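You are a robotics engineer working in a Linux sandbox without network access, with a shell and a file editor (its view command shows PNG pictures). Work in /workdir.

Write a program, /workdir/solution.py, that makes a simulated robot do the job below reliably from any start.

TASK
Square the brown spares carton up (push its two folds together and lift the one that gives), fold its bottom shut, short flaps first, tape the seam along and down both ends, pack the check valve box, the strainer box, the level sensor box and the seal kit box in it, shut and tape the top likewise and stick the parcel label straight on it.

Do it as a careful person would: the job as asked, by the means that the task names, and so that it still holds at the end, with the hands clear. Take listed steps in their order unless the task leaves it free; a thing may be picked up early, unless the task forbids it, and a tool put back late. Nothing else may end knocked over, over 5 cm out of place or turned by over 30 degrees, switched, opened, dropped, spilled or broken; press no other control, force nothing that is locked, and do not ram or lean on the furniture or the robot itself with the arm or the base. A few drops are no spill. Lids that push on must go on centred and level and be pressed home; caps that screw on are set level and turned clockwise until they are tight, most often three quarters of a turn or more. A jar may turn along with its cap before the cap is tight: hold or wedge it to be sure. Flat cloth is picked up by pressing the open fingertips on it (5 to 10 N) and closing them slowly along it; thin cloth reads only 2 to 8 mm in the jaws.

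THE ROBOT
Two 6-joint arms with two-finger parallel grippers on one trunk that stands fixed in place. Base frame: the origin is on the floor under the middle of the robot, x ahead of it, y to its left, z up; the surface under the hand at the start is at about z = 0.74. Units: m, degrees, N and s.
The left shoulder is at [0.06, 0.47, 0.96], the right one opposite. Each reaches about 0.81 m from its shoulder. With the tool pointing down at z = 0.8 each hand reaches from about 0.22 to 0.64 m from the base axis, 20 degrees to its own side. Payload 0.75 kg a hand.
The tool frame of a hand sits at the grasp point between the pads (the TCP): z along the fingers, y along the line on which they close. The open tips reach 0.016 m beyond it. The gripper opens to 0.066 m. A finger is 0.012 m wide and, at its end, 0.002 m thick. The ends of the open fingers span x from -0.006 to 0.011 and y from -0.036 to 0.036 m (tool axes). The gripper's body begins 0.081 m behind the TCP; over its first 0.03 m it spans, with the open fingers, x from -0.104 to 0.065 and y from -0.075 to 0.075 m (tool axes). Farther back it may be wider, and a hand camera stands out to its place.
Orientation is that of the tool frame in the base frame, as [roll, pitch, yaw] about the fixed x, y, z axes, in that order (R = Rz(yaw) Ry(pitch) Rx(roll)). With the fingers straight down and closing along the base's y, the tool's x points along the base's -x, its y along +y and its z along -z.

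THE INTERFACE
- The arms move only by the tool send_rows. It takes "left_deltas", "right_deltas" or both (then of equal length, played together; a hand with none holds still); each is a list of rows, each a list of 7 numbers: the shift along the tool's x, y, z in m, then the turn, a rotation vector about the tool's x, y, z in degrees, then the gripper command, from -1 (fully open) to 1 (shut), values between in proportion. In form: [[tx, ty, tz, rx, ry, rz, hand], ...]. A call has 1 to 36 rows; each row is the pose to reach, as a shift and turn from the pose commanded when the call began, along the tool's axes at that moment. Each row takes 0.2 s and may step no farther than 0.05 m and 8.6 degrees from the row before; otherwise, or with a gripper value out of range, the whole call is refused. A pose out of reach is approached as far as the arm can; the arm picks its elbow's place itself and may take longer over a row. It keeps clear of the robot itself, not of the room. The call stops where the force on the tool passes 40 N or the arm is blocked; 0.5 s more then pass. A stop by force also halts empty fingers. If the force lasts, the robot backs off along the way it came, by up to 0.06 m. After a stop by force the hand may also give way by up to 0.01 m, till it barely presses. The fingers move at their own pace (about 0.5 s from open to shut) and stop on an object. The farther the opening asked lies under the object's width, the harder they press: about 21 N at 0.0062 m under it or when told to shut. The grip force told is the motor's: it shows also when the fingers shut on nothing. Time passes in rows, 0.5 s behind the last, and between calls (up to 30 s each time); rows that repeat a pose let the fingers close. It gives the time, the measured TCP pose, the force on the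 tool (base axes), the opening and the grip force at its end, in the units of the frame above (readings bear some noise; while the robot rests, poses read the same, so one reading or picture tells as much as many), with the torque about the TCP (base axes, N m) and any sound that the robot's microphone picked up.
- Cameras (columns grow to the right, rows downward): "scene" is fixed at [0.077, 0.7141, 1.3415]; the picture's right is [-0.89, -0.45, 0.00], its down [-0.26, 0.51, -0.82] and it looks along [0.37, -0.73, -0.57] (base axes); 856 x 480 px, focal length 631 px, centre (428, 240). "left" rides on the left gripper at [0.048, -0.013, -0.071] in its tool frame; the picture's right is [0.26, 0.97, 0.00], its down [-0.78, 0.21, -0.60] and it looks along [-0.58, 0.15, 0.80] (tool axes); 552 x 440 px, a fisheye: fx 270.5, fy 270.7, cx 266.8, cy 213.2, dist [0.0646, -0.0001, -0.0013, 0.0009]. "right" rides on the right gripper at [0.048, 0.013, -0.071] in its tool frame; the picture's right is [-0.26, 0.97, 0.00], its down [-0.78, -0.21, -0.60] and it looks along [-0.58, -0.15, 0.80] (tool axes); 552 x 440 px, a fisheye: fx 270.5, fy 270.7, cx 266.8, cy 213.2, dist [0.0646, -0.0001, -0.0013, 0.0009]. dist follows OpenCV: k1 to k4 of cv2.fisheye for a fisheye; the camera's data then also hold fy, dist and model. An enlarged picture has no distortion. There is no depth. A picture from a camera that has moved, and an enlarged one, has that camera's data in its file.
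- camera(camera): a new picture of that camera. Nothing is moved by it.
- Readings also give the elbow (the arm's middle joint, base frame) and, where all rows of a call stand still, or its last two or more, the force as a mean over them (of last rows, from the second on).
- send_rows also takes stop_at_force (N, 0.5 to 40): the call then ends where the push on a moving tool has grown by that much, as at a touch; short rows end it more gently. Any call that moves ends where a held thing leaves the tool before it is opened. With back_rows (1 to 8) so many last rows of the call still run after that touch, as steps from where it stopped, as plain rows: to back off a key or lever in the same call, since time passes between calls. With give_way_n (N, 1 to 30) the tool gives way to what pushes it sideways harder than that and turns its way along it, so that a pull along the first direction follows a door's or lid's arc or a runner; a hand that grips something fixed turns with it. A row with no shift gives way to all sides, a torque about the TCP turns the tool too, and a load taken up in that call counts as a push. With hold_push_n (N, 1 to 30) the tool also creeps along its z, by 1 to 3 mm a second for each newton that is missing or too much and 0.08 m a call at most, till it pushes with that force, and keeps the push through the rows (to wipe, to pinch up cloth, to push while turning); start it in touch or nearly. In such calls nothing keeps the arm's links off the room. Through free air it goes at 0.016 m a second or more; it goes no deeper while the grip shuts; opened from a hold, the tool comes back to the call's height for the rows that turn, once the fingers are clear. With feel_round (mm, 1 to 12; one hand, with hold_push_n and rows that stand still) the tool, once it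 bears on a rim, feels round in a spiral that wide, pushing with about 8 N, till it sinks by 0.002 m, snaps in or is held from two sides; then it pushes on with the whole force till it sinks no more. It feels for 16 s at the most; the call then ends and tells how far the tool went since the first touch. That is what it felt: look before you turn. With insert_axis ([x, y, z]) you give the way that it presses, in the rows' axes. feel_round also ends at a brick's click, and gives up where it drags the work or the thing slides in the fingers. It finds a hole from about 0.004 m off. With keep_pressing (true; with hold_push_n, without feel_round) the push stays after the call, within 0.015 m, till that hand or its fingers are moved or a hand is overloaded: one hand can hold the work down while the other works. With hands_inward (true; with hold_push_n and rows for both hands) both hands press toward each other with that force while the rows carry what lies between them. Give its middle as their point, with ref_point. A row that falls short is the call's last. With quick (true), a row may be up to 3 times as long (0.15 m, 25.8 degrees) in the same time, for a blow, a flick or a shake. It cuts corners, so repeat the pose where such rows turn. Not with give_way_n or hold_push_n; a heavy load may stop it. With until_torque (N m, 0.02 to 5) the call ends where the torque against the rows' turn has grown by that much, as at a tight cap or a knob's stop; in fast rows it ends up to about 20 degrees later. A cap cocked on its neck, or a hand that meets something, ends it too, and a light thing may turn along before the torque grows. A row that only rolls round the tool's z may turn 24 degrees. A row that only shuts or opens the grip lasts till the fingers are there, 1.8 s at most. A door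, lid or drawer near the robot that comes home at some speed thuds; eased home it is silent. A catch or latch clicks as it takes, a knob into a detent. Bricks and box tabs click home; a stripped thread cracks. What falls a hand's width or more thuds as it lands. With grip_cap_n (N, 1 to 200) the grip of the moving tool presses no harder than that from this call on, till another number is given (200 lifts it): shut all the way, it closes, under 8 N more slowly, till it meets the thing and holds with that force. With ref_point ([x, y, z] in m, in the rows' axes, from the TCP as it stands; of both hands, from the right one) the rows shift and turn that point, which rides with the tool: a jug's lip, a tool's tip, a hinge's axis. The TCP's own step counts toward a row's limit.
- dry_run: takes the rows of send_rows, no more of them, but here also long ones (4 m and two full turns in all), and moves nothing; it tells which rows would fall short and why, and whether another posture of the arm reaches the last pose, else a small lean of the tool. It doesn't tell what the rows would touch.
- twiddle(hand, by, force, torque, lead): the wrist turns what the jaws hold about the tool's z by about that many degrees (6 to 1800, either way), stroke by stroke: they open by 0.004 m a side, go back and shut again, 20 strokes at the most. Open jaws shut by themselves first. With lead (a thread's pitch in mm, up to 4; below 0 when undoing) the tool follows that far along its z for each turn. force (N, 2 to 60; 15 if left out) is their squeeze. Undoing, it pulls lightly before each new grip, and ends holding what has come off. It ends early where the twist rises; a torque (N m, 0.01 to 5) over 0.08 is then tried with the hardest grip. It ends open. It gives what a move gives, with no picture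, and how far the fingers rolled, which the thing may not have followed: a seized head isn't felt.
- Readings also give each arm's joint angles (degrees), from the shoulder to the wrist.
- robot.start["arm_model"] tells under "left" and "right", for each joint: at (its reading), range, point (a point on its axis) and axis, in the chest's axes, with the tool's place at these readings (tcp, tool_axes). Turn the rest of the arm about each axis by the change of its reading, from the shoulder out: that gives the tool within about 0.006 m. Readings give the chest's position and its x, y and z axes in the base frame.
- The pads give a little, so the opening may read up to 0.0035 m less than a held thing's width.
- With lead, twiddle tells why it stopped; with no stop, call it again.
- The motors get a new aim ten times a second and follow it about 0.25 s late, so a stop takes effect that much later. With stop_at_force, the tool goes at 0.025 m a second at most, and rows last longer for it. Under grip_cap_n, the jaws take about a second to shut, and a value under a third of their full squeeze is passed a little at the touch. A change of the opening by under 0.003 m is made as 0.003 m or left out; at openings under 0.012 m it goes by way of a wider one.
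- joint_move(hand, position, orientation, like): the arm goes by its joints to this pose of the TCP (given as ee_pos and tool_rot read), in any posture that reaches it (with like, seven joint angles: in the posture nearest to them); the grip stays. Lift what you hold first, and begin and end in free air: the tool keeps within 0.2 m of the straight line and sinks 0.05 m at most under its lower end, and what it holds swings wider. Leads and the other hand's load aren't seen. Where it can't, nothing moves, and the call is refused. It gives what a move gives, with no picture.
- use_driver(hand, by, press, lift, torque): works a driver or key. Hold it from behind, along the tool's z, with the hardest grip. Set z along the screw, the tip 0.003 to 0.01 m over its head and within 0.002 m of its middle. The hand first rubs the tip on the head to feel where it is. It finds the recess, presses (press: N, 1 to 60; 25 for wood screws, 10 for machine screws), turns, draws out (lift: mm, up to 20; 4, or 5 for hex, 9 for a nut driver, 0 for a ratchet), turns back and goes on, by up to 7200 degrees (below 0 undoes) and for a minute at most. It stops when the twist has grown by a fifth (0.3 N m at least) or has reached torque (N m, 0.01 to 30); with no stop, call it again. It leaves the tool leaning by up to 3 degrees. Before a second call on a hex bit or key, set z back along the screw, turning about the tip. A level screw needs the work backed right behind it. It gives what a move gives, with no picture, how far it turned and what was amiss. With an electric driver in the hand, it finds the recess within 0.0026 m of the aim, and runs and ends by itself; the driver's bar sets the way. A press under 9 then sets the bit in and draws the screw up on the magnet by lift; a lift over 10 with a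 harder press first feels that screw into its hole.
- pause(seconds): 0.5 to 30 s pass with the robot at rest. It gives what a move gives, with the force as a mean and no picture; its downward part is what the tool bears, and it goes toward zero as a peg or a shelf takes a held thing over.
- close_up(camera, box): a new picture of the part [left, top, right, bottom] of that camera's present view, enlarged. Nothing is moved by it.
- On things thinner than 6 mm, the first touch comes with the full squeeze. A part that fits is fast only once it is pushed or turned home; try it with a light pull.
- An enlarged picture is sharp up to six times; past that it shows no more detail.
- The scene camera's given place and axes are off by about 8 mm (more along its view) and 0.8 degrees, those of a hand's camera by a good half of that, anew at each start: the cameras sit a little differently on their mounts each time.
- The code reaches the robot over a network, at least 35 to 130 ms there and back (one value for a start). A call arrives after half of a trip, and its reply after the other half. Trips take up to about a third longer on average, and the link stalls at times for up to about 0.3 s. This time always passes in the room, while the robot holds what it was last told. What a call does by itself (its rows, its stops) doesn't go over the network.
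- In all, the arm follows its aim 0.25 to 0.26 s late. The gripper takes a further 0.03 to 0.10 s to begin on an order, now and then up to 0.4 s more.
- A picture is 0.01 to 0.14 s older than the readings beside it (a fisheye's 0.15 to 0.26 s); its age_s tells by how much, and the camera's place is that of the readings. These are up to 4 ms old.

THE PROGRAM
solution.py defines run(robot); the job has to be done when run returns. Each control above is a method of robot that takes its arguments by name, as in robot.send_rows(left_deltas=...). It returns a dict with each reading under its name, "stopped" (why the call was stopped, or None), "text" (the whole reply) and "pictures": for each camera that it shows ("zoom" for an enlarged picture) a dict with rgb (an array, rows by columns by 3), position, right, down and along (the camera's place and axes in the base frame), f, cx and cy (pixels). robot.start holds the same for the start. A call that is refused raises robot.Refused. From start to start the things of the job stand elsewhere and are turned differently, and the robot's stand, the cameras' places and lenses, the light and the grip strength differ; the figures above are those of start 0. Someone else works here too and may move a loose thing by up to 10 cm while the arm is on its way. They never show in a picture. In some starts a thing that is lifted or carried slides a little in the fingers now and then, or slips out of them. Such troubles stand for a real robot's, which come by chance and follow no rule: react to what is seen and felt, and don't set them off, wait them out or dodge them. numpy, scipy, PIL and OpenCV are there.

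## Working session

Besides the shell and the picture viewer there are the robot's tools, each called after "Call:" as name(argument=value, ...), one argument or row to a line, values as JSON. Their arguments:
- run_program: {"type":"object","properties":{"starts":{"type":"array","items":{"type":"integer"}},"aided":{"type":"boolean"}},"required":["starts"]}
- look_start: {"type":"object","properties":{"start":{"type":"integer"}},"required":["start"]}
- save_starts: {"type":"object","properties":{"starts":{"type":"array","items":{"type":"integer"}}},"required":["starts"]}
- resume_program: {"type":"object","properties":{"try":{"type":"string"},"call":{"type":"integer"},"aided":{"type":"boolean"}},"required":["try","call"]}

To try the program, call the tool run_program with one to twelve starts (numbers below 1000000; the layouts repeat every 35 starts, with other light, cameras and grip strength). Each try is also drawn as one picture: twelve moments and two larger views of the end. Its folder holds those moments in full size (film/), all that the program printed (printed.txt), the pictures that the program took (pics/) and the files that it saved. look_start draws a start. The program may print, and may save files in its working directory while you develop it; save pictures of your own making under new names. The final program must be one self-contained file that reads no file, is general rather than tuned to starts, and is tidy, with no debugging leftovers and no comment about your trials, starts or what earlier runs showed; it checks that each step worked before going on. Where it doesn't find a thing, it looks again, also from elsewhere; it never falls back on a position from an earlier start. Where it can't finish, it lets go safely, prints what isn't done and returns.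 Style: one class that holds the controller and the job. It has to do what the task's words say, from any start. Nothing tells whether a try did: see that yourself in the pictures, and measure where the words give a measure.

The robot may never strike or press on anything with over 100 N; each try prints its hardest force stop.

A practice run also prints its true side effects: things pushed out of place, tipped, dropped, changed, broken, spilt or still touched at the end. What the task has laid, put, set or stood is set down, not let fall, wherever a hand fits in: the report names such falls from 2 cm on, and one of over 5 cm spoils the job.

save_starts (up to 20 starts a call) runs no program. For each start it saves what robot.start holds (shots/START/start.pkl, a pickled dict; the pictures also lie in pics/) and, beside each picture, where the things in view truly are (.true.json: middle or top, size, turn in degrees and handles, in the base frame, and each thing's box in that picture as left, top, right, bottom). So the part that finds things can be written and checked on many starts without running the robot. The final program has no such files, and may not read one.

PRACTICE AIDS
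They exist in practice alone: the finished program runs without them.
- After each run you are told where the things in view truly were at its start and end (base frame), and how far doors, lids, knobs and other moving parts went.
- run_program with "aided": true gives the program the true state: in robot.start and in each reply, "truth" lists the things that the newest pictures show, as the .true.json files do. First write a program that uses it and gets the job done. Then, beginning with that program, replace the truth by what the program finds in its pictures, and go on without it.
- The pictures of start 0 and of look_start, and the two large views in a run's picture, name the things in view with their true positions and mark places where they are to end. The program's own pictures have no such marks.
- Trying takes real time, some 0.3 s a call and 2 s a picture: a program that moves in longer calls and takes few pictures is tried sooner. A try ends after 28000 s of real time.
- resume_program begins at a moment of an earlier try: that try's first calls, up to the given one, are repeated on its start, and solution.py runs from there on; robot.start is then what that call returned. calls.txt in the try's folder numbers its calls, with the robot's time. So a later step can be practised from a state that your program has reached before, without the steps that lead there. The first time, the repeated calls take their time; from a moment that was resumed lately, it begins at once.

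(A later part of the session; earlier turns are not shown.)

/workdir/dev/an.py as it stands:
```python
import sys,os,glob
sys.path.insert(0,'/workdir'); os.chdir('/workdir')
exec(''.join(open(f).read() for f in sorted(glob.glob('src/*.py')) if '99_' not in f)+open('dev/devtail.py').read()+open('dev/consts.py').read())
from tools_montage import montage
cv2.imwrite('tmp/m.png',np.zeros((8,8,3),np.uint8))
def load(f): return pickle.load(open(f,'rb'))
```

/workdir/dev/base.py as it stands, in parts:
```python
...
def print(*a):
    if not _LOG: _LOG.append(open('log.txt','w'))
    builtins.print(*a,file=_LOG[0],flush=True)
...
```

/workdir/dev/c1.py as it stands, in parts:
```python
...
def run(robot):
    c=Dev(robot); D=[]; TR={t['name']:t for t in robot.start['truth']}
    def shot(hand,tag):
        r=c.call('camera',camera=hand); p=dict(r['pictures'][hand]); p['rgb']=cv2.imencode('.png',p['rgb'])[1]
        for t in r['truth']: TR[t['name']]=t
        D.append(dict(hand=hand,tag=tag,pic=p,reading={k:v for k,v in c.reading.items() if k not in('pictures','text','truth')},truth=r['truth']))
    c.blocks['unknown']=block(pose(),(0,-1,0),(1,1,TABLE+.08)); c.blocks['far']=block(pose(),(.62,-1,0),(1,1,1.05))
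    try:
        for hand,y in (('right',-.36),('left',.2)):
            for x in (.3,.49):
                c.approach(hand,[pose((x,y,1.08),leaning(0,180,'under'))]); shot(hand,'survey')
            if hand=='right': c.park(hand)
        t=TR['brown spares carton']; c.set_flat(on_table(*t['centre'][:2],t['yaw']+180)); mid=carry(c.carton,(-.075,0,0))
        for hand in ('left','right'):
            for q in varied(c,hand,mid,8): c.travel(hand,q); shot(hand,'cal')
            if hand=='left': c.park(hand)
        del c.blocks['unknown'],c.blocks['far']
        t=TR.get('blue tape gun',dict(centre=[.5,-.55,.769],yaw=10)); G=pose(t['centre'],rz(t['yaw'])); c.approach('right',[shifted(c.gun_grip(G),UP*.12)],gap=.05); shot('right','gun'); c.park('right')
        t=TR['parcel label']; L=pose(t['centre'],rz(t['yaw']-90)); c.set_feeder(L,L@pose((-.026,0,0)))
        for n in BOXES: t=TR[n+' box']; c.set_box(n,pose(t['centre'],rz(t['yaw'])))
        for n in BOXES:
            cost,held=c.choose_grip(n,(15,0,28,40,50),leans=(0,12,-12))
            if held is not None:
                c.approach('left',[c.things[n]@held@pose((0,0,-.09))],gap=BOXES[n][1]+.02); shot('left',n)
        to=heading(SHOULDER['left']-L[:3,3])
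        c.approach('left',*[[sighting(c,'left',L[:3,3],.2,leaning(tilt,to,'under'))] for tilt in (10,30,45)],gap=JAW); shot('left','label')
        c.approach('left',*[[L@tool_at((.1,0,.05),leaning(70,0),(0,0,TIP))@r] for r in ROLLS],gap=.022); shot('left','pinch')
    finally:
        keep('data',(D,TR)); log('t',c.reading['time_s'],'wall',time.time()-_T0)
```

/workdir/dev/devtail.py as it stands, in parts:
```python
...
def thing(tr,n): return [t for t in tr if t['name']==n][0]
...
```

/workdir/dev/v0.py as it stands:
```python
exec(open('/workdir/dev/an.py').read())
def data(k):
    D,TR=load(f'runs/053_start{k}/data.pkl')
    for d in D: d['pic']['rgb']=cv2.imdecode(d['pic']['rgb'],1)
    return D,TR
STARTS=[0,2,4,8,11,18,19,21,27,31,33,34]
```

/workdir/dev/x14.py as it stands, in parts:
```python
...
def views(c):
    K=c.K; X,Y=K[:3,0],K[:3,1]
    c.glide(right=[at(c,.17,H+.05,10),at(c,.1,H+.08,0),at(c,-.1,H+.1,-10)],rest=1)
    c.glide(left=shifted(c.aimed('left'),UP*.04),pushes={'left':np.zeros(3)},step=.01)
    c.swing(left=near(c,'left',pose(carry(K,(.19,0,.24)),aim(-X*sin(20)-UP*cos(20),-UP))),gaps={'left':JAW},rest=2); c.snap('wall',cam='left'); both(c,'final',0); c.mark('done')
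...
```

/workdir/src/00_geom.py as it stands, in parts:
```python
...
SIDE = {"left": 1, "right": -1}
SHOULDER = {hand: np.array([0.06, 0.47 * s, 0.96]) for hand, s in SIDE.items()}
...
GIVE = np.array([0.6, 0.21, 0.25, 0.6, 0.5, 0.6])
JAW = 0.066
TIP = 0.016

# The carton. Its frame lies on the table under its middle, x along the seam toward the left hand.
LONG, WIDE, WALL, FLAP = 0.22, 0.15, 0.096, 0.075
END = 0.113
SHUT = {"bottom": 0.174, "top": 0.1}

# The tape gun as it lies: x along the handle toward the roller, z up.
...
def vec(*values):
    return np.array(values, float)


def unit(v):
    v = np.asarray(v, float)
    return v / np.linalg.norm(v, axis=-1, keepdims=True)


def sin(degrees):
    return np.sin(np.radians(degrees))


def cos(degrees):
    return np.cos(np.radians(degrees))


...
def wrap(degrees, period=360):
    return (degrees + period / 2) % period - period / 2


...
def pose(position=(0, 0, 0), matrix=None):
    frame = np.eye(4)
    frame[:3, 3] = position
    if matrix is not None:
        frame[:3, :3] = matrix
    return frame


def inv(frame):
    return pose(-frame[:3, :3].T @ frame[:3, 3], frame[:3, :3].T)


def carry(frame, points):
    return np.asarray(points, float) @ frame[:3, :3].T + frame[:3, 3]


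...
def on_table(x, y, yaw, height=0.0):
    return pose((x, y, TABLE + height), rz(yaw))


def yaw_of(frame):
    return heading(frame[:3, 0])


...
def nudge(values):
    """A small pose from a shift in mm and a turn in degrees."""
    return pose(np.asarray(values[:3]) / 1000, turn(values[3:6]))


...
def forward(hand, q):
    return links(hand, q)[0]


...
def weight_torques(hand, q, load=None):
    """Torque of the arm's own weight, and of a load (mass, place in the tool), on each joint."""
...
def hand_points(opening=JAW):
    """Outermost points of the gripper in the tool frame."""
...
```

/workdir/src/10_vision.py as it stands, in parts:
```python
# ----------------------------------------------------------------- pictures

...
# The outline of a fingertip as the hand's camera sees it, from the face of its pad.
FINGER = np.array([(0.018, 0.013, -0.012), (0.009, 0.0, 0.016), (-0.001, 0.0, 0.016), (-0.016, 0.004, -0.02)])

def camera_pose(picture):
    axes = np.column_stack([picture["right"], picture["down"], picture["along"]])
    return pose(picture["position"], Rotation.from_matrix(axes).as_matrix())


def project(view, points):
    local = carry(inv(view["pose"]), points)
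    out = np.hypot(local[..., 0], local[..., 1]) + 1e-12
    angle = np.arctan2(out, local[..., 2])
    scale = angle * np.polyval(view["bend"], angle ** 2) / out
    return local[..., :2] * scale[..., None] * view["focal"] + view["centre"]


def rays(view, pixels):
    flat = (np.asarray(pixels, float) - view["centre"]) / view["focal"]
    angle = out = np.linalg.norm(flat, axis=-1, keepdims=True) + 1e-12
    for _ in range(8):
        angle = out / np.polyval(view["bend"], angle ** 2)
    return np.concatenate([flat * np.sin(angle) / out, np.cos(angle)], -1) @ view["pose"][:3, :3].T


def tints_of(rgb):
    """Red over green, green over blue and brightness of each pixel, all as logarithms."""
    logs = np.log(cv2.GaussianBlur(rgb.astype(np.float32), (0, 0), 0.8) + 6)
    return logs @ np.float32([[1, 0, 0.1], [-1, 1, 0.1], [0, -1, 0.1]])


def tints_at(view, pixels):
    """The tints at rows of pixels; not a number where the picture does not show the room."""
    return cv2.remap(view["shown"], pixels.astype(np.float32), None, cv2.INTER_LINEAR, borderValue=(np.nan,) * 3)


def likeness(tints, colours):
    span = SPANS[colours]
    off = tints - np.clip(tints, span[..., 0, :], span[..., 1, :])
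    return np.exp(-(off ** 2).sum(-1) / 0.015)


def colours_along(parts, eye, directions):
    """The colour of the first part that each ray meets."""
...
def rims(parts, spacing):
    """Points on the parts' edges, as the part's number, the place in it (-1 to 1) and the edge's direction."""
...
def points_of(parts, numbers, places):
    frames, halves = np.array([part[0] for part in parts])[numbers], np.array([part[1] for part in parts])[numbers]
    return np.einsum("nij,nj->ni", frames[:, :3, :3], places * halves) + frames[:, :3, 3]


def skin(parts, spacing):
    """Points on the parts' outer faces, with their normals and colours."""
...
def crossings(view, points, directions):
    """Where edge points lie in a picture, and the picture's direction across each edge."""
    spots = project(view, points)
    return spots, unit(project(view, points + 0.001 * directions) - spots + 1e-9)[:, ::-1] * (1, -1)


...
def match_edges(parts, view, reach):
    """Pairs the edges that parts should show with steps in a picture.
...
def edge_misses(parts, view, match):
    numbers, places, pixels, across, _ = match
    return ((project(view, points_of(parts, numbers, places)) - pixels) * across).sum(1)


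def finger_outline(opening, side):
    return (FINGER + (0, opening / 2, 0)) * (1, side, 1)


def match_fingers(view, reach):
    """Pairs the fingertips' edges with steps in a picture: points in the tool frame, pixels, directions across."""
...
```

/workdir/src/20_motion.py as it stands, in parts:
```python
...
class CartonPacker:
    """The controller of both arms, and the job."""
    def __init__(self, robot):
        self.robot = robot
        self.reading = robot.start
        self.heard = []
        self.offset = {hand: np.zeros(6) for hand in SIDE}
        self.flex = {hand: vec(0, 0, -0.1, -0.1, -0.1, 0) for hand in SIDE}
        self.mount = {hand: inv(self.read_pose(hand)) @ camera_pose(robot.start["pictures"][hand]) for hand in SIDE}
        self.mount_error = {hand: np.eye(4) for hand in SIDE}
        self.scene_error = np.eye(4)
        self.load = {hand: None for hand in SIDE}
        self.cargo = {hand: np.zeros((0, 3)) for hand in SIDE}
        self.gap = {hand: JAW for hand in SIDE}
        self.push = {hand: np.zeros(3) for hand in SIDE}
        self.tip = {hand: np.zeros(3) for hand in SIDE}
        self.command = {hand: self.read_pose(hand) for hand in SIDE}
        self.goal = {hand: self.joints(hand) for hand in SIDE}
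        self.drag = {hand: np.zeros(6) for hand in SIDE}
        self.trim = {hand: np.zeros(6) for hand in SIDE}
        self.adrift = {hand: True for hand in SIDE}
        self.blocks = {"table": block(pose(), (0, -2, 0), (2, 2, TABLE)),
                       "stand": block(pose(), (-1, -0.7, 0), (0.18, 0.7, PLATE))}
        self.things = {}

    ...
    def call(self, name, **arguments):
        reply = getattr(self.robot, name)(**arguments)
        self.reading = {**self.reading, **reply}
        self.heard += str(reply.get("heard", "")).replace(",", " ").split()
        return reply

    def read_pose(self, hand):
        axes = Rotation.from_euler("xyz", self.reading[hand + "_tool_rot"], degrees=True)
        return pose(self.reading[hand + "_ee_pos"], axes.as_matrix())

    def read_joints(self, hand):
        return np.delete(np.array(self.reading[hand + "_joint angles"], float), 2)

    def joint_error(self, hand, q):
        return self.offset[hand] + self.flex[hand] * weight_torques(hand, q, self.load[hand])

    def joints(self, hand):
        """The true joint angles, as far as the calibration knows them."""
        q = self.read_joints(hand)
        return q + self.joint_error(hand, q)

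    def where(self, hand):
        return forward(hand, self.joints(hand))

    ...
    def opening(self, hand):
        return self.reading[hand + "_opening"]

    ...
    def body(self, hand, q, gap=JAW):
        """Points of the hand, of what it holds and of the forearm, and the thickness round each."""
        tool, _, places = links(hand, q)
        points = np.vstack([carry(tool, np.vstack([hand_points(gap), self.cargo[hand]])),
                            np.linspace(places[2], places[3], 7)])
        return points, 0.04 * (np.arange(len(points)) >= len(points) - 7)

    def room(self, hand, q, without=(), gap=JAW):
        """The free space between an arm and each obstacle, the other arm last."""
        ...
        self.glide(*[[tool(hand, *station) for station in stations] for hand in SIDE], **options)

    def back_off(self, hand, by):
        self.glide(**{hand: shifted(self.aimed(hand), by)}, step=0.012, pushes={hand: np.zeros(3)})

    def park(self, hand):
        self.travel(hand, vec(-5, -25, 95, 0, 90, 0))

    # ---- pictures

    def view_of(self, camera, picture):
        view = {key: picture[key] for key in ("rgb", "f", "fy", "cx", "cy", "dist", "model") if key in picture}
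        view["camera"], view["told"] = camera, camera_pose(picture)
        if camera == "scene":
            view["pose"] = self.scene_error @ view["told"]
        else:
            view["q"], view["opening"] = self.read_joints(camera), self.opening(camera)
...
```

View /workdir/tmp/m.png

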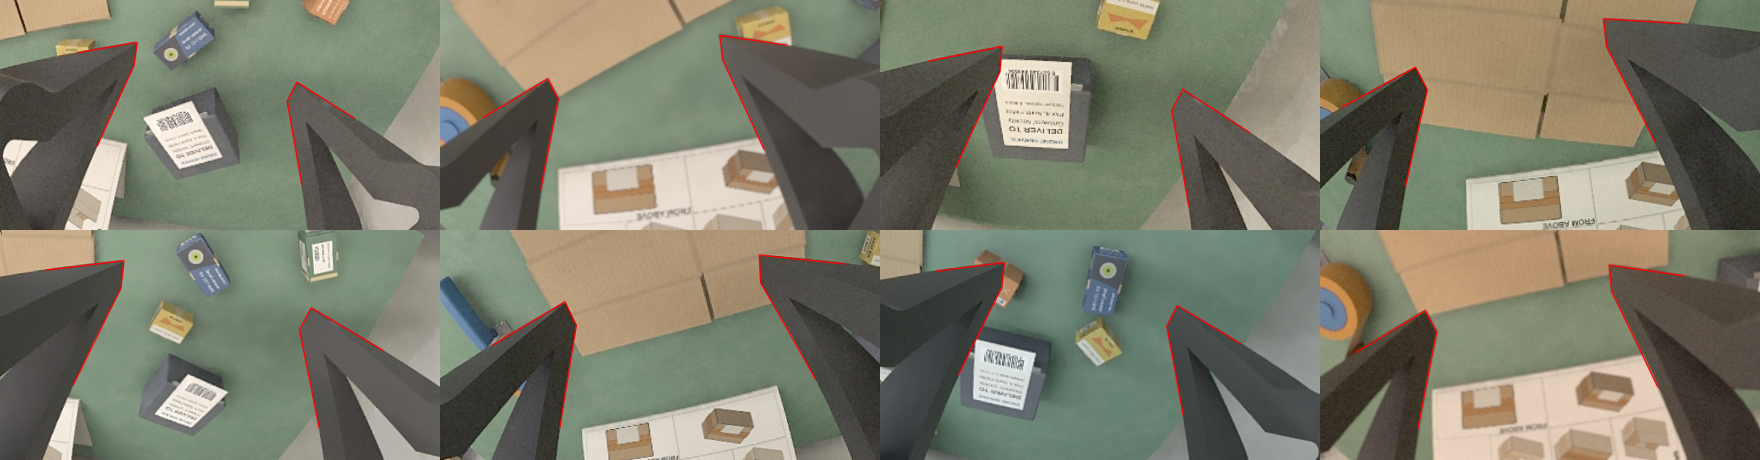

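```bash
cd /workdir && python3 - <<'E'
s=open('src/10_vision.py').read()
s=s.replace("FINGER = np.array([(0.018, 0.013, -0.012), (0.009, 0.0, 0.016), (-0.001, 0.0, 0.016), (-0.016, 0.004, -0.02)])","FINGER = np.array([(14.8, 12.8, -12), (9.1, 0.4, 16), (-0.8, 0.3, 16), (-12.8, 3.4, -20)]) / 1000")
s+='''def cover(parts, views, shifts=((0, 0, 0),), spacing=0.008):
    """How well the pictures show the parts' colours on their faces (0 to 1), for each shift of the parts."""
    points, normals, colours = skin(parts, spacing)
    shifts, gain, sighted, most = np.asarray(shifts, float), 0, 0, 1e-6
    for view in views:
        facing = np.maximum((unit(view["pose"][:3, 3] - points - shifts.mean(0)) * normals).sum(1), 0)
        front = facing > 0.05
        if front.any():
            like = likeness(tints_at(view, project(view, points[front] + shifts[:, None])), colours[front])
            gain, sighted = gain + np.nan_to_num(like) @ facing[front], sighted + np.isfinite(like) @ facing[front]
            most = max(most, facing.sum())
    return gain / (sighted + 0.15 * most) + np.zeros(len(shifts))


def placed(frame, parts):
    return [(frame @ own, half, colour) for own, half, colour in parts]


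def fit(shape, values, leeway, views, reaches=(12, 6, 3)):
    """Adjusts the values of shape(*values) till its edges lie on those in the pictures.

    Gives the values, the share of the edges in sight that were met, and how uncertain each value still is.
    """
    first, leeway = np.asarray(values, float), np.asarray(leeway, float)
    change = np.zeros(len(first))
    for reach in reaches:
        matches = [match_edges(shape(*first + change * leeway), view, reach) for view in views]

        def misses(change):
            parts = shape(*first + change * leeway)
            return np.concatenate([edge_misses(parts, view, match) for view, match in zip(views, matches)] + [change])

        result = least_squares(misses, change, loss="cauchy", f_scale=max(1, reach / 4), max_nfev=8)
        change = result.x
    met = (np.abs(result.fun[:-len(first)]) < 2).sum() / (sum(match[-1] for match in matches) + 5)
    doubt = np.sqrt(np.diag(np.linalg.inv(result.jac.T @ result.jac / 9 + np.eye(len(first))))) * leeway
    return first + change * leeway, met, doubt


# ------------------------------------------------- what the things look like

def part(colour, low, high, frame=pose()):
    """A coloured block between two corners that are given in mm."""
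    low, high = np.asarray(low) / 1000, np.asarray(high) / 1000
    return frame @ pose((low + high) / 2), (high - low) / 2, colour


def flat_shape():
    return [part("card", (-108, -123.5, 0.5), (108, 123.5, 3)), part("card", (-258, -123.5, 9.5), (-42, 123.5, 12.5)),
            part("card", (-42, -119, 6), (108, 119, 8)), part("card", (-258, -119, 4), (-108, 119, 6.5)),
            part("card", (-42, -48, 1), (111, 48, 7)), part("card", (-261, -48, 6), (-42, 48, 12.5))]


'''
open('src/10_vision.py','w').write(s)

s=open('src/20_motion.py').read()
i=s.index('    # ---- pictures'); s=s[:i]
a=s.index('        self.offset = {'); b=s.index('        self.load = {')
s=s[:a]+'''        self.errors = {hand: ERRORS.copy() for hand in SIDE}
        self.mount = {hand: inv(self.read_pose(hand)) @ camera_pose(robot.start["pictures"][hand]) for hand in SIDE}
        self.table_tint = {}
'''+s[b:]
s=s.replace('''        return self.offset[hand] + self.flex[hand] * weight_torques(hand, q, self.load[hand])''','''        return self.errors[hand][:6] + self.errors[hand][6:12] * weight_torques(hand, q, self.load[hand])''')
open('src/20_motion.py','w').write(s)
s=open('src/00_geom.py').read()
s=s.replace("JAW = 0.066\n",'''JAW = 0.066
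''').replace("TIP = 0.016\n",'''TIP = 0.016

# What calibration finds for an arm, and how far off that may be: joint offsets (degrees), the joints' flex
# under weight (degrees per N m), and the camera's shift (mm) and turn (degrees) on its mount.
ERRORS = np.array([0, 0, 0, 0, 0, 0, 0, -0.05, -0.1, -0.1, -0.1, 0, 0, 0, 0, 0, 0, 0])
LEEWAY = np.array([2, 2, 2, 2, 2, 3, 0.001, 0.15, 0.2, 0.5, 0.5, 0.5, 3, 3, 5, 0.5, 0.5, 0.5])
''')
open('src/00_geom.py','w').write(s)
E
cat > src/30_look.py <<'E'
    # ---- looking

    def look(self, hand):
        """A picture of a hand's camera, with what is needed to relate it to the room."""
        picture = self.call("camera", camera=hand)["pictures"][hand]
        tints, q = tints_of(picture["rgb"]), self.read_joints(hand)
        if hand not in self.table_tint:
            green = (tints[..., 0] < 0.05) & (tints[..., 1] - tints[..., 0] > 0.25)
            self.table_tint[hand] = np.median(tints[green], axis=0)
        return self.posed({
            "hand": hand, "q": q, "torques": weight_torques(hand, q, self.load[hand]), "opening": self.opening(hand),
            "other": self.body(OTHER[hand], self.joints(OTHER[hand]))[0], "tints": tints - self.table_tint[hand],
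            "focal": vec(picture["f"], picture["fy"]), "centre": vec(picture["cx"], picture["cy"]),
            "bend": [*picture["dist"][::-1], 1]})

    def camera_at(self, view, errors):
        """The camera's pose in the tool frame and in the room."""
        mount = self.mount[view["hand"]] @ nudge(errors[12:])
        return {**view, "mount": mount,
                "pose": forward(view["hand"], view["q"] + errors[:6] + errors[6:12] * view["torques"]) @ mount}

    def posed(self, view):
        """The view as the calibration now places it, with the robot's own fingers and other arm blanked out."""
        view = self.camera_at(view, self.errors[view["hand"]])
        own, hidden = {**view, "pose": view["mount"]}, np.zeros(view["tints"].shape[:2], np.uint8)
        base = hand_points(0).reshape(2, -1, 3)[1, 2:10] + (0, view["opening"] / 2, 0)
        ahead = carry(inv(view["pose"]), view["other"])[:, 2] > 0.02
        shapes = [project(view, view["other"][ahead])] if ahead.any() else []
        for side in (-1, 1):
            shapes += [project(own, np.vstack([finger_outline(view["opening"], side), base[4:] * (1, side, 1)])),
                       project(own, base * (1, side, 1))]
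        for shape in shapes:
            cv2.fillConvexPoly(hidden, cv2.convexHull(shape.astype(np.int32)), 1)
        rows, columns = np.indices(hidden.shape)
        hidden = cv2.dilate(hidden, np.ones((7, 7))) | (np.hypot(columns - view["centre"][0], rows - view["centre"][1]) > 305)
        view["shown"] = np.where(hidden[..., None], np.float32(np.nan), view["tints"])
        return view

    def calibrate(self, views, flat=None):
        """Finds the arms' errors from the fingers in the pictures, and from the flat carton (x, y, yaw) if given."""
        change = np.zeros(2 * len(ERRORS) + 3)
        change[:-3] = np.concatenate([(self.errors[hand] - ERRORS) / LEEWAY for hand in SIDE])

        def unpack(change):
            errors = dict(zip(SIDE, ERRORS + change[:-3].reshape(2, -1) * LEEWAY))
            return errors, flat and on_table(*flat + change[-3:] * (0.05, 0.05, 10))

        for reach in (40, 20, 10, 4, 3) if flat else (25, 10, 4):
            frame = unpack(change)[1]
            fingers = [match_fingers(view, min(reach, 4) if flat else reach) for view in views]
            matches = [flat and match_edges(placed(frame, flat_shape()), view, reach) for view in views]

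            def misses(change):
                errors, frame = unpack(change)
                parts, found = flat and placed(frame, flat_shape()), [3 * change]
                for view, (points, pixels, across), match in zip(views, fingers, matches):
                    view = self.camera_at(view, errors[view["hand"]])
                    found.append(((project({**view, "pose": view["mount"]}, points) - pixels) * across).sum(1) / 2)
                    found += [edge_misses(parts, view, match)] if flat else []
                return np.concatenate(found)

            change = least_squares(misses, change, loss="soft_l1" if reach > 10 else "cauchy",
                                   f_scale=max(1.5, reach / 4), max_nfev=6).x
            self.errors, frame = unpack(change)
            views[:] = [self.posed(view) for view in views]
        return frame

E
sed -i 's/^OWN_END = .*/&\nOTHER = {"left": "right", "right": "left"}/' src/00_geom.py
cat >> dev/v0.py <<'E'
class Replay:
    def __init__(s,D):
        s.start={**D[0]['reading'],'pictures':{}}
        for h in SIDE:
            d=[x for x in D if x['hand']==h][0]
        s.D=D
def packer(k):
    D,TR=data(k); st=load(f'shots/{k}/start.pkl')
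    class R: start=st
    c=CartonPacker(R); V=[]
    for d in D:
        R.camera=staticmethod(lambda camera,d=d:{**d['reading'],'pictures':{camera:d['pic']}})
        v=c.look(d['hand']); v['tag']=d['tag']; v['rgb']=d['pic']['rgb']; v['truth']={t['name']:t for t in d['truth']}; v['told']=camera_pose(d['pic']); V.append(v)
    return c,V,TR
def draw(v,shapes=(),reach=4,gamma=.7):
    im=((v['rgb'][...,::-1]/255.)**gamma*255).astype(np.uint8).copy(); im[np.isnan(v['shown'][...,0])]//=2
    for parts in shapes:
        eye=v['pose'][:3,3]; numbers,places,directions=rims(parts,max(.004,.025*np.linalg.norm(parts[0][0][:3,3]-eye)))
        spots,across=crossings(v,points_of(parts,numbers,places),directions)
        seen=np.array([colours_along(parts,eye,rays(v,spots+across*off)) for off in(-3.5,-.1,.1,3.5)]); shown=(seen[0]==seen[1])&(seen[2]==seen[3])&(seen[0]!=seen[3])
        for p in spots[shown]: cv2.circle(im,tuple((p*16).astype(int).tolist()),20,(0,0,255),-1,cv2.LINE_AA,4)
        for p in match_edges(parts,v,reach)[2]: cv2.circle(im,tuple((p*16).astype(int).tolist()),14,(0,255,255),-1,cv2.LINE_AA,4)
    return im
def sheet(ims,cols=4,scale=.8):
    ims=list(ims); ims+=[ims[0]*0]*(-len(ims)%cols)
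    cv2.imwrite('tmp/m.png',cv2.resize(np.vstack([np.hstack(ims[i:i+cols]) for i in range(0,len(ims),cols)]),None,fx=scale,fy=scale,interpolation=cv2.INTER_AREA))
E
cat > dev/t1.py <<'E'
exec(open('/workdir/dev/v0.py').read())
OUT={}
for k in map(int,sys.argv[1:]):
    t0=time.time(); c,V,TR=packer(k); t=thing(V[0]['truth'].values(),'brown spares carton') if 'brown spares carton' in V[0]['truth'] else [v['truth']['brown spares carton'] for v in V if 'brown spares carton' in v['truth']][0]
    W=[v for v in V if v['tag'] in('survey','cal')]
    if k in(2,27,31): W=W[:13]
    c.calibrate(W); t1=time.time()
    F=c.calibrate(W,(t['centre'][0]+.015,t['centre'][1]-.015,t['yaw']+184)); T=on_table(*t['centre'][:2],t['yaw']+180); d=inv(T)@F
    r=[edge_misses(placed(F,flat_shape()),v,m) for v in W for m in[match_edges(placed(F,flat_shape()),v,4)]]
    print(k,'err',(d[:2,3]*1000).round(1),yaw_of(d).round(1),'t',round(t1-t0,1),round(time.time()-t1,1),'mad',' '.join(f'{np.median(abs(x)):.1f}/{len(x)}' for x in r if len(x)))
    for h in SIDE: print('   ',c.errors[h].round(2))
    OUT[k]=c.errors
pickle.dump(OUT,open(f'tmp/err{sys.argv[1]}.pkl','wb'))
sheet([draw(v,[placed(F,flat_shape())]) for v in W[:20:2]+W[1:4:2]])
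E
timeout 550 python3 dev/t1.py 4 21
```

```text
4 err [-6.2  2.4] -0.3 t 2.1 5.6 mad 0.3/84 0.3/35 0.2/31 0.9/38 0.3/109 0.7/103 0.3/112 0.3/100 0.2/95 0.2/93 0.5/115 0.5/119 0.4/102 0.5/111 0.6/119 0.5/104 0.3/107 0.3/93 0.7/90 0.4/134
    [ 1.5   0.11  0.55 -1.93 -2.77 -0.67 -0.    0.03 -0.06 -0.22 -0.53 -0.06 -1.35 -1.31  0.47 -0.12 -0.16  0.02]
    [ 0.12 -0.06 -0.15 -1.78  1.7  -0.58 -0.    0.05  0.06  0.19  0.59  0.05  4.54  4.88  7.91 -0.09  0.6   0.26]
21 err [0.8 5.2] -0.3 t 2.0 5.3 mad 0.8/61 0.6/58 0.2/29 2.1/42 0.6/125 0.2/118 0.2/120 0.6/107 0.3/109 0.4/108 0.4/118 0.3/115 0.7/81 0.4/103 0.6/86 0.5/111 0.7/87 0.4/99 0.8/116 0.5/100
    [ 0.52 -0.12  0.38 -1.2   0.25 -0.   -0.   -0.    0.03 -0.05  0.13 -0.08  0.86  1.7  -4.32 -0.34  0.18 -0.75]
    [ 0.1  -0.59  0.05  0.85  0.68 -0.04 -0.    0.08 -0.01  0.77  0.65 -0.06  0.83 -1.38 -2.5  -0.9   0.29  0.33]
```

```bash
cd /workdir && (timeout 550 python3 dev/t1.py 0 2 4 8 11 18 > tmp/a.txt & timeout 550 python3 dev/t1.py 19 21 27 31 33 34 > tmp/b.txt; wait; cat tmp/a.txt tmp/b.txt | cut -c1-200)
```

```text
0 err [-2.8 -2.5] -0.3 t 3.0 9.7 mad 0.7/80 0.7/39 0.3/45 0.3/17 0.5/91 0.4/127 0.5/103 0.2/60 0.3/50 0.5/104 0.4/138 0.4/87 0.7/79 0.6/126 0.5/78 0.4/80 0.2/81 0.4/67 0.3/67 0.3/67
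    [  0.35   0.28   0.23   0.04  -2.19  -3.43  -0.    -0.05   0.01  -0.17  -0.09   0.1   -2.25   1.9  -12.3    0.04   0.02  -0.29]
    [-0.86 -0.22  0.08  1.37 -0.29 -1.12 -0.    0.08  0.06 -0.19 -0.01 -0.04  5.04 -0.65 -1.95 -0.97 -0.01  0.4 ]
2 err [1.3 7.4] 0.3 t 2.5 6.2 mad 0.2/86 0.2/56 0.2/20 0.8/25 0.4/111 0.7/128 0.4/132 0.3/114 0.3/128 0.3/112 0.5/130 0.4/112 0.2/108
    [-0.47 -0.38  0.74  2.04  1.04 -2.13  0.    0.02 -0.06  0.12  0.09 -0.08  0.16  4.6   0.   -0.44 -0.05 -0.14]
    [ 0.69 -0.1   0.4  -2.1   0.81 -1.55  0.    0.11 -0.09 -0.07 -0.07  0.   -3.55  0.14 -0.91  0.22 -0.59 -0.17]
4 err [-6.2  2.4] -0.3 t 3.1 11.7 mad 0.3/84 0.3/35 0.2/31 0.9/38 0.3/109 0.7/103 0.3/112 0.3/100 0.2/95 0.2/93 0.5/115 0.5/119 0.4/102 0.5/111 0.6/119 0.5/104 0.3/107 0.3/93 0.7/90 0.4/134
    [ 1.5   0.11  0.55 -1.93 -2.77 -0.67 -0.    0.03 -0.06 -0.22 -0.53 -0.06 -1.35 -1.31  0.47 -0.12 -0.16  0.02]
    [ 0.12 -0.06 -0.15 -1.78  1.7  -0.58 -0.    0.05  0.06  0.19  0.59  0.05  4.54  4.88  7.91 -0.09  0.6   0.26]
8 err [-2.3  2.6] -0.1 t 2.7 9.2 mad 0.8/111 0.4/63 0.5/26 2.7/33 0.4/115 0.6/126 0.4/123 0.5/102 0.5/127 0.7/116 0.6/101 0.3/103 0.7/113 0.6/122 0.8/108 0.9/111 1.0/114 0.5/103 0.9/87 0.7/94
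    [ 0.57  0.4  -0.15 -0.38  0.07 -1.33 -0.   -0.03 -0.1   0.02  0.26 -3.91 -2.19  2.12  1.91 -0.03 -0.08 -0.03]
    [-0.65 -1.18  0.65  1.56  1.09 -0.49  0.    0.11 -0.08  0.77  1.36  0.05 -0.72 -4.6   3.26  0.03 -0.27  0.23]
11 err [-3.8  4.4] -0.3 t 2.9 9.2 mad 0.4/59 0.5/32 0.2/28 1.4/74 0.6/129 0.6/119 0.7/126 0.5/111 0.5/67 0.5/111 0.3/109 0.6/126 0.4/84 0.4/107 1.1/100 0.5/58 0.3/88 0.5/77 0.6/95 0.5/98
    [ 0.85 -0.14 -0.46  0.69 -0.52  1.12  0.   -0.01  0.05  0.5   0.82 -0.01 -0.17  1.34 -1.08 -0.29  0.17 -0.42]
    [ 0.67  0.07  0.23 -3.23  1.19 -0.63 -0.    0.06  0.    0.32  0.42  0.01 -0.23  1.5   9.42 -0.63  0.15  0.08]
18 err [-1.9  2.4] 0.0 t 2.9 5.9 mad 0.3/79 0.6/82 0.4/29 0.5/21 0.3/108 0.9/94 0.8/125 0.6/101 0.4/134 2.7/64 0.4/81 0.7/67 0.6/105 0.7/102 0.3/61 0.4/76 0.4/28 0.1/22 1.2/18 0.8/44
    [-0.7  -0.36 -0.15  2.15  1.75 -0.81 -0.    0.04 -0.09 -0.09 -0.11  0.11 -4.09  2.98 -1.25 -0.18 -0.12 -0.49]
    [-0.31 -0.96 -0.76  0.52  0.99 -0.94  0.    0.16  0.4   0.78  0.21 -0.02 -3.65 -2.11  8.5  -0.25 -0.42  0.56]
19 err [-0.6  1.1] -0.3 t 2.8 8.6 mad 0.8/67 0.4/62 0.3/26 0.9/38 0.3/113 0.2/117 0.7/127 0.3/122 0.2/121 0.7/108 0.2/93 0.2/121 0.5/101 0.1/173 0.7/109 0.4/95 0.8/110 0.4/102 0.3/68 0.7/72
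    [ 0.34 -0.44  0.59 -0.13 -1.75  0.51  0.    0.03  0.03  0.17  0.    0.15 -0.17 -2.82  1.11 -0.42  0.1  -0.41]
    [-0.26 -0.78  0.81  0.87 -0.95 -2.9  -0.    0.09  0.02  0.08  0.17  0.04 -0.21 -0.12  3.7  -0.47 -0.14 -0.05]
21 err [0.8 5.2] -0.3 t 2.8 7.9 mad 0.8/61 0.6/58 0.2/29 2.1/42 0.6/125 0.2/118 0.2/120 0.6/107 0.3/109 0.4/108 0.4/118 0.3/115 0.7/81 0.4/103 0.6/86 0.5/111 0.7/87 0.4/99 0.8/116 0.5/100
    [ 0.52 -0.12  0.38 -1.2   0.25 -0.   -0.   -0.    0.03 -0.05  0.13 -0.08  0.86  1.7  -4.32 -0.34  0.18 -0.75]
    [ 0.1  -0.59  0.05  0.85  0.68 -0.04 -0.    0.08 -0.01  0.77  0.65 -0.06  0.83 -1.38 -2.5  -0.9   0.29  0.33]
27 err [2.6 6.9] -0.0 t 2.7 8.1 mad 0.2/121 0.4/57 1.1/27 1.1/30 0.3/104 0.4/116 0.6/120 0.5/120 0.7/163 0.3/117 0.4/102 0.3/103 0.4/91
    [  0.27   0.18   0.13  -1.6    1.3   -2.17   0.     0.03   0.03  -0.13   0.38   0.01   3.15   1.49 -12.16  -0.08   0.61  -0.02]
    [ 0.33  0.26  0.01  0.2  -0.67 -1.09 -0.    0.1  -0.13  2.59 -0.13  0.01 -6.7   4.87 -6.31  1.78  1.31  0.07]
31 err [-2.   3.8] -0.1 t 2.4 6.8 mad 0.3/90 0.3/59 0.8/25 2.8/18 0.8/103 0.2/107 0.7/143 0.2/116 0.5/115 0.5/113 0.4/118 0.2/110 0.3/68
    [ 0.78  0.04  0.06 -1.19 -0.37  3.22  0.    0.01 -0.02 -0.29 -0.05  0.05 -0.63  2.83 -3.28 -0.01  0.31 -0.22]
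    [-0.01  0.15 -0.33 -0.36 -0.01 -1.28  0.    0.15 -0.08 -0.11  0.    0.    2.39 -0.43  3.25  0.09  0.36  0.06]
33 err [-1.1  2.3] 0.3 t 2.6 10.5 mad 0.7/106 1.7/48 1.6/31 3.7/23 0.6/107 0.3/127 0.7/110 0.2/111 0.4/88 0.3/126 0.3/127 0.2/119 0.6/76 0.8/124 0.9/92 0.4/75 0.9/74 0.5/109 0.5/130 0.3/118
    [ 0.38  0.09 -0.22 -0.47  0.25  0.11  0.    0.02 -0.03 -0.02  0.33  0.12  1.21  0.67 -2.81 -0.43  0.01 -0.31]
    [ 2.44 -0.71  1.06 -5.98 -0.64 -1.88  0.    0.12 -0.25  0.13  0.35 -0.06  4.27  0.93  2.38 -0.03 -0.25  0.66]
34 err [1.9 6.6] -0.3 t 2.5 7.9 mad 0.5/62 1.6/54 0.2/33 1.2/34 0.4/109 0.4/106 0.3/118 0.3/103 0.2/108 0.2/116 0.5/126 0.3/116 0.6/94 0.3/98 0.3/106 0.4/99 0.3/147 0.4/97 0.6/94 0.5/111
    [ 2.17  0.87  0.65 -6.27 -0.52 -2.72 -0.   -0.07 -0.14  0.04  0.04 -2.65  0.15 -2.55 -2.93 -0.6   0.09 -0.16]
    [ 0.25 -0.46  0.01  1.18  0.11 -0.16 -0.    0.07  0.1   0.21  0.75  0.04 -2.98  2.75 -0.37 -0.38  0.13  0.1 ]
```

View /workdir/tmp/m.png

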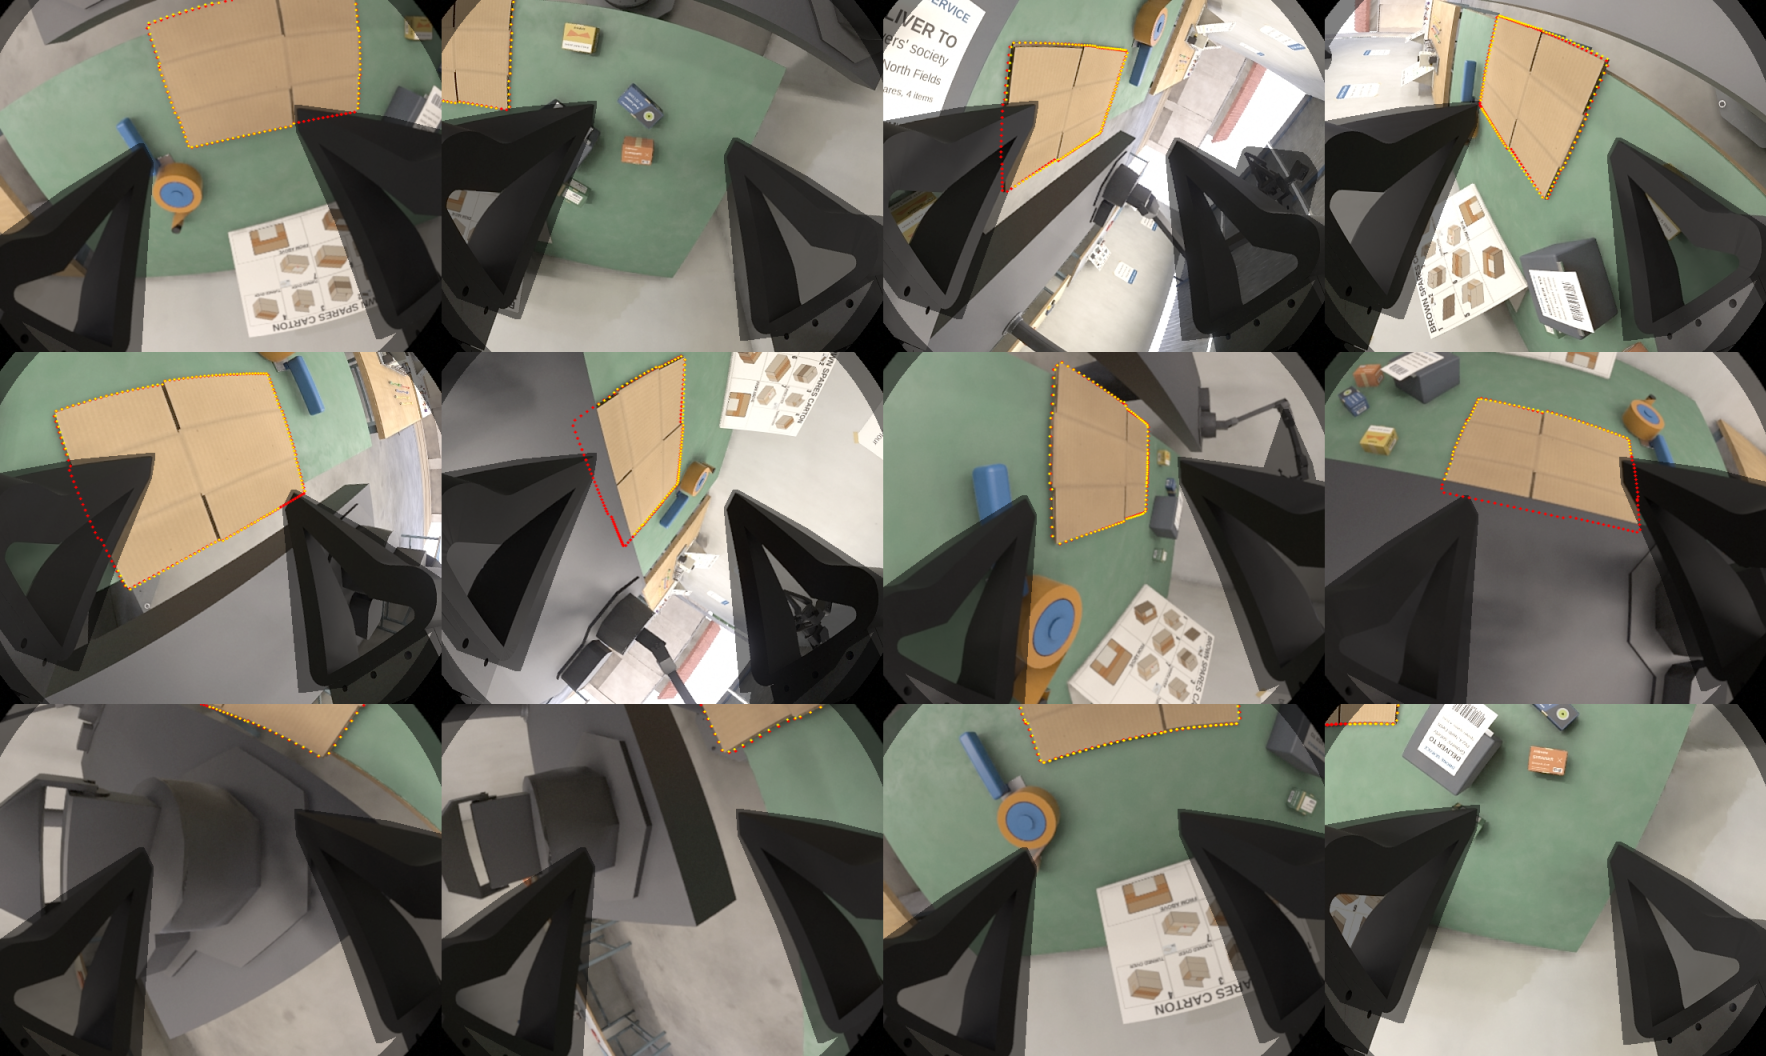

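```bash
cd /workdir && cat > dev/t2.py <<'E'
exec(open('/workdir/dev/v0.py').read())
S={}
for k in [0,4,8,11,18,19,21,33,34]:
    c,V,TR=packer(k); t=[v['truth']['brown spares carton'] for v in V if 'brown spares carton' in v['truth']][0]
    W=[v for v in V if v['tag'] in('survey','cal')]
    c.errors=load('tmp/err0.pkl' if k<19 else 'tmp/err19.pkl')[k]; W=[c.posed(v) for v in W]
    x,_,_=fit(lambda x,y,a:placed(on_table(x,y,a),flat_shape()),(*t['centre'][:2],t['yaw']+180),(.02,.02,3),W,(8,3))
    F=on_table(*x); out=[]; last={}
    for v in W:
        m=match_edges(placed(F,flat_shape()),v,5); h=v['hand']
        w={a:b for a,b in v.items() if a not in('tints','shown','rgb','truth')}; w['P']=points_of(flat_shape(),m[0],m[1]); w['m']=m; w['f']=match_fingers(v,4); w['dir']=np.sign(v['q']-last.get(h,v['q'])); last[h]=v['q']; out.append(w)
    # better truth from all parts
    S[k]=(out,c.mount,x,t)
pickle.dump(S,open('tmp/S.pkl','wb'))
E
timeout 500 python3 dev/t2.py; cat > dev/t3.py <<'E'
exec(open('/workdir/dev/v0.py').read())
S=load('tmp/S.pkl')
def solve(f,n):
    x=np.zeros(n)
    for scale in(8,2,1):
        r=f(x); J=np.column_stack([f(x+1e-3*e)-r for e in np.eye(n)])/1e-3
        for _ in range(4):
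            w=J.T/(1+(r/scale)**2)/9; x=x-np.linalg.solve(w@J+np.eye(n),w@r+x); r=f(x)
    return x,r
def trial(var,show=0):
    R=[];X=[]
    for k,(W,mount,x0,t) in S.items():
        def f(x):
            F=on_table(*x0+x[-3:]*(.05,.05,10)); o=[]
            for v in W:
                h=v['hand']; y=x[:-3].reshape(2,-1)[int(h=='right')]; e=ERRORS+y[:18]*LEEWAY; z=y[18:]; q=v['q']; dq=e[:6]+e[6:12]*v['torques']; B=np.eye(4)
                if 'lash' in var: dq=dq+z[:6]*.5*np.tanh(v['torques']/.05)
                if 'hyst' in var: dq=dq+z[:6]*.3*v['dir']
                if 'gain' in var: dq=dq+z[:6]*.01*(q-vec(50,20,90,0,0,0))
                if 'sin' in var: dq=dq+z[:6]*.7*sin(q)+z[6:12]*.7*cos(q)
                if 'base' in var: B=pose(SHOULDER[h])@nudge(z[-6:]*(3,3,3,.5,.5,.01))@pose(-SHOULDER[h])
                m=mount[h]@nudge(e[12:]); T=B@forward(h,q+dq)@m
                if 'told' in var: T=B@forward(h,q+dq)@inv(forward(h,q))@v['told']@nudge(e[12:])
                o.append(((project({**v,'pose':m},v['f'][0])-v['f'][1])*v['f'][2]).sum(1)/2)
                o.append(((project({**v,'pose':T},carry(F,v['P']))-v['m'][2])*v['m'][3]).sum(1))
            return np.concatenate(o)
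        extra=12*('sin' in var) or 6*any(a in var for a in('lash','hyst','gain')); extra+=6*('base' in var)
        x,r=solve(f,2*(18+extra)+3); p=x0+x[-3:]*(.05,.05,10); X.append(x[:-3].reshape(2,-1))
        R.append([np.median(abs(r)),np.log1p(r**2).sum(),*(1000*(p[:2]-t['centre'][:2])),wrap(p[2]-t['yaw']-180)])
    R=np.array(R); X=np.array(X); print(var,'mean',R.mean(0).round(2),'sd',R.std(0)[2:].round(2),flush=True)
    if show:
        for i in(0,1): print('   ',X[:,i].mean(0).round(1),'\n   ',X[:,i].std(0).round(1))
for var in sys.argv[1:]: trial(var,'!' in var)
E
(timeout 500 python3 dev/t3.py plain! lash hyst gain > tmp/a.txt & timeout 500 python3 dev/t3.py told sin base! > tmp/b.txt; wait; cat tmp/a.txt tmp/b.txt)
```

```text
plain! mean [  0.35 822.13  -2.3   -0.92  -0.11] sd [2.45 2.51 0.22]
    [ 0.3  0.   0.1 -0.4 -0.3 -0.2  0.   0.3  0.3  0.2  0.3 -0.  -0.3  0.2 -0.5 -0.5 -0.1 -0.5] 
    [0.4 0.2 0.2 1.1 0.7 0.5 0.  0.2 0.3 0.2 0.4 0.2 0.5 0.7 0.8 0.4 0.2 0.4]
    [ 0.1 -0.2  0.1 -0.3  0.2 -0.3  0.   0.8  0.4  0.5  0.9  0.   0.2  0.1  0.7 -0.8  0.1  0.4] 
    [0.4 0.1 0.2 1.2 0.4 0.3 0.  0.1 0.6 0.5 0.5 0.1 1.  0.8 0.8 0.7 0.5 0.3]
lash mean [  0.34 786.05  -2.88  -0.88  -0.11] sd [2.78 2.53 0.2 ]
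hyst mean [  0.32 727.53  -2.07  -1.33  -0.15] sd [2.58 3.03 0.25]
gain mean [  0.32 705.6   -2.91  -1.12  -0.07] sd [2.9  3.01 0.29]
told mean [  0.36 848.93  -3.23   0.37  -0.06] sd [2.79 2.62 0.27]
sin mean [  0.3  655.07  -3.01  -1.03  -0.01] sd [2.9  2.94 0.33]
base! mean [  0.3  682.59  -2.9   -0.97  -0.13] sd [2.09 2.33 0.21]
    [ 0.3  0.   0.1 -0.4 -0.3 -0.3  0.   0.4  0.2  0.3  0.4 -0.  -0.3  0.1 -0.5 -0.6 -0.  -0.5 -0.  -0.  -0.2 -0.5  0.7 -0. ] 
    [0.4 0.2 0.1 1.1 0.7 0.4 0.  0.2 0.3 0.2 0.4 0.1 0.5 0.7 0.8 0.4 0.3 0.4 0.1 0.3 0.7 0.3 0.7 0. ]
    [ 0.1 -0.3  0.1 -0.3  0.2 -0.3  0.   0.7  0.3  0.   0.2 -0.   0.2  0.1  0.6 -0.8  0.1  0.4  0.   0.  -0.  -0.   0.8  0. ] 
    [0.4 0.2 0.2 1.2 0.5 0.3 0.  0.2 0.4 0.3 0.3 0.1 1.  0.8 0.8 0.7 0.5 0.3 0.1 0.3 0.5 0.4 0.4 0. ]
```

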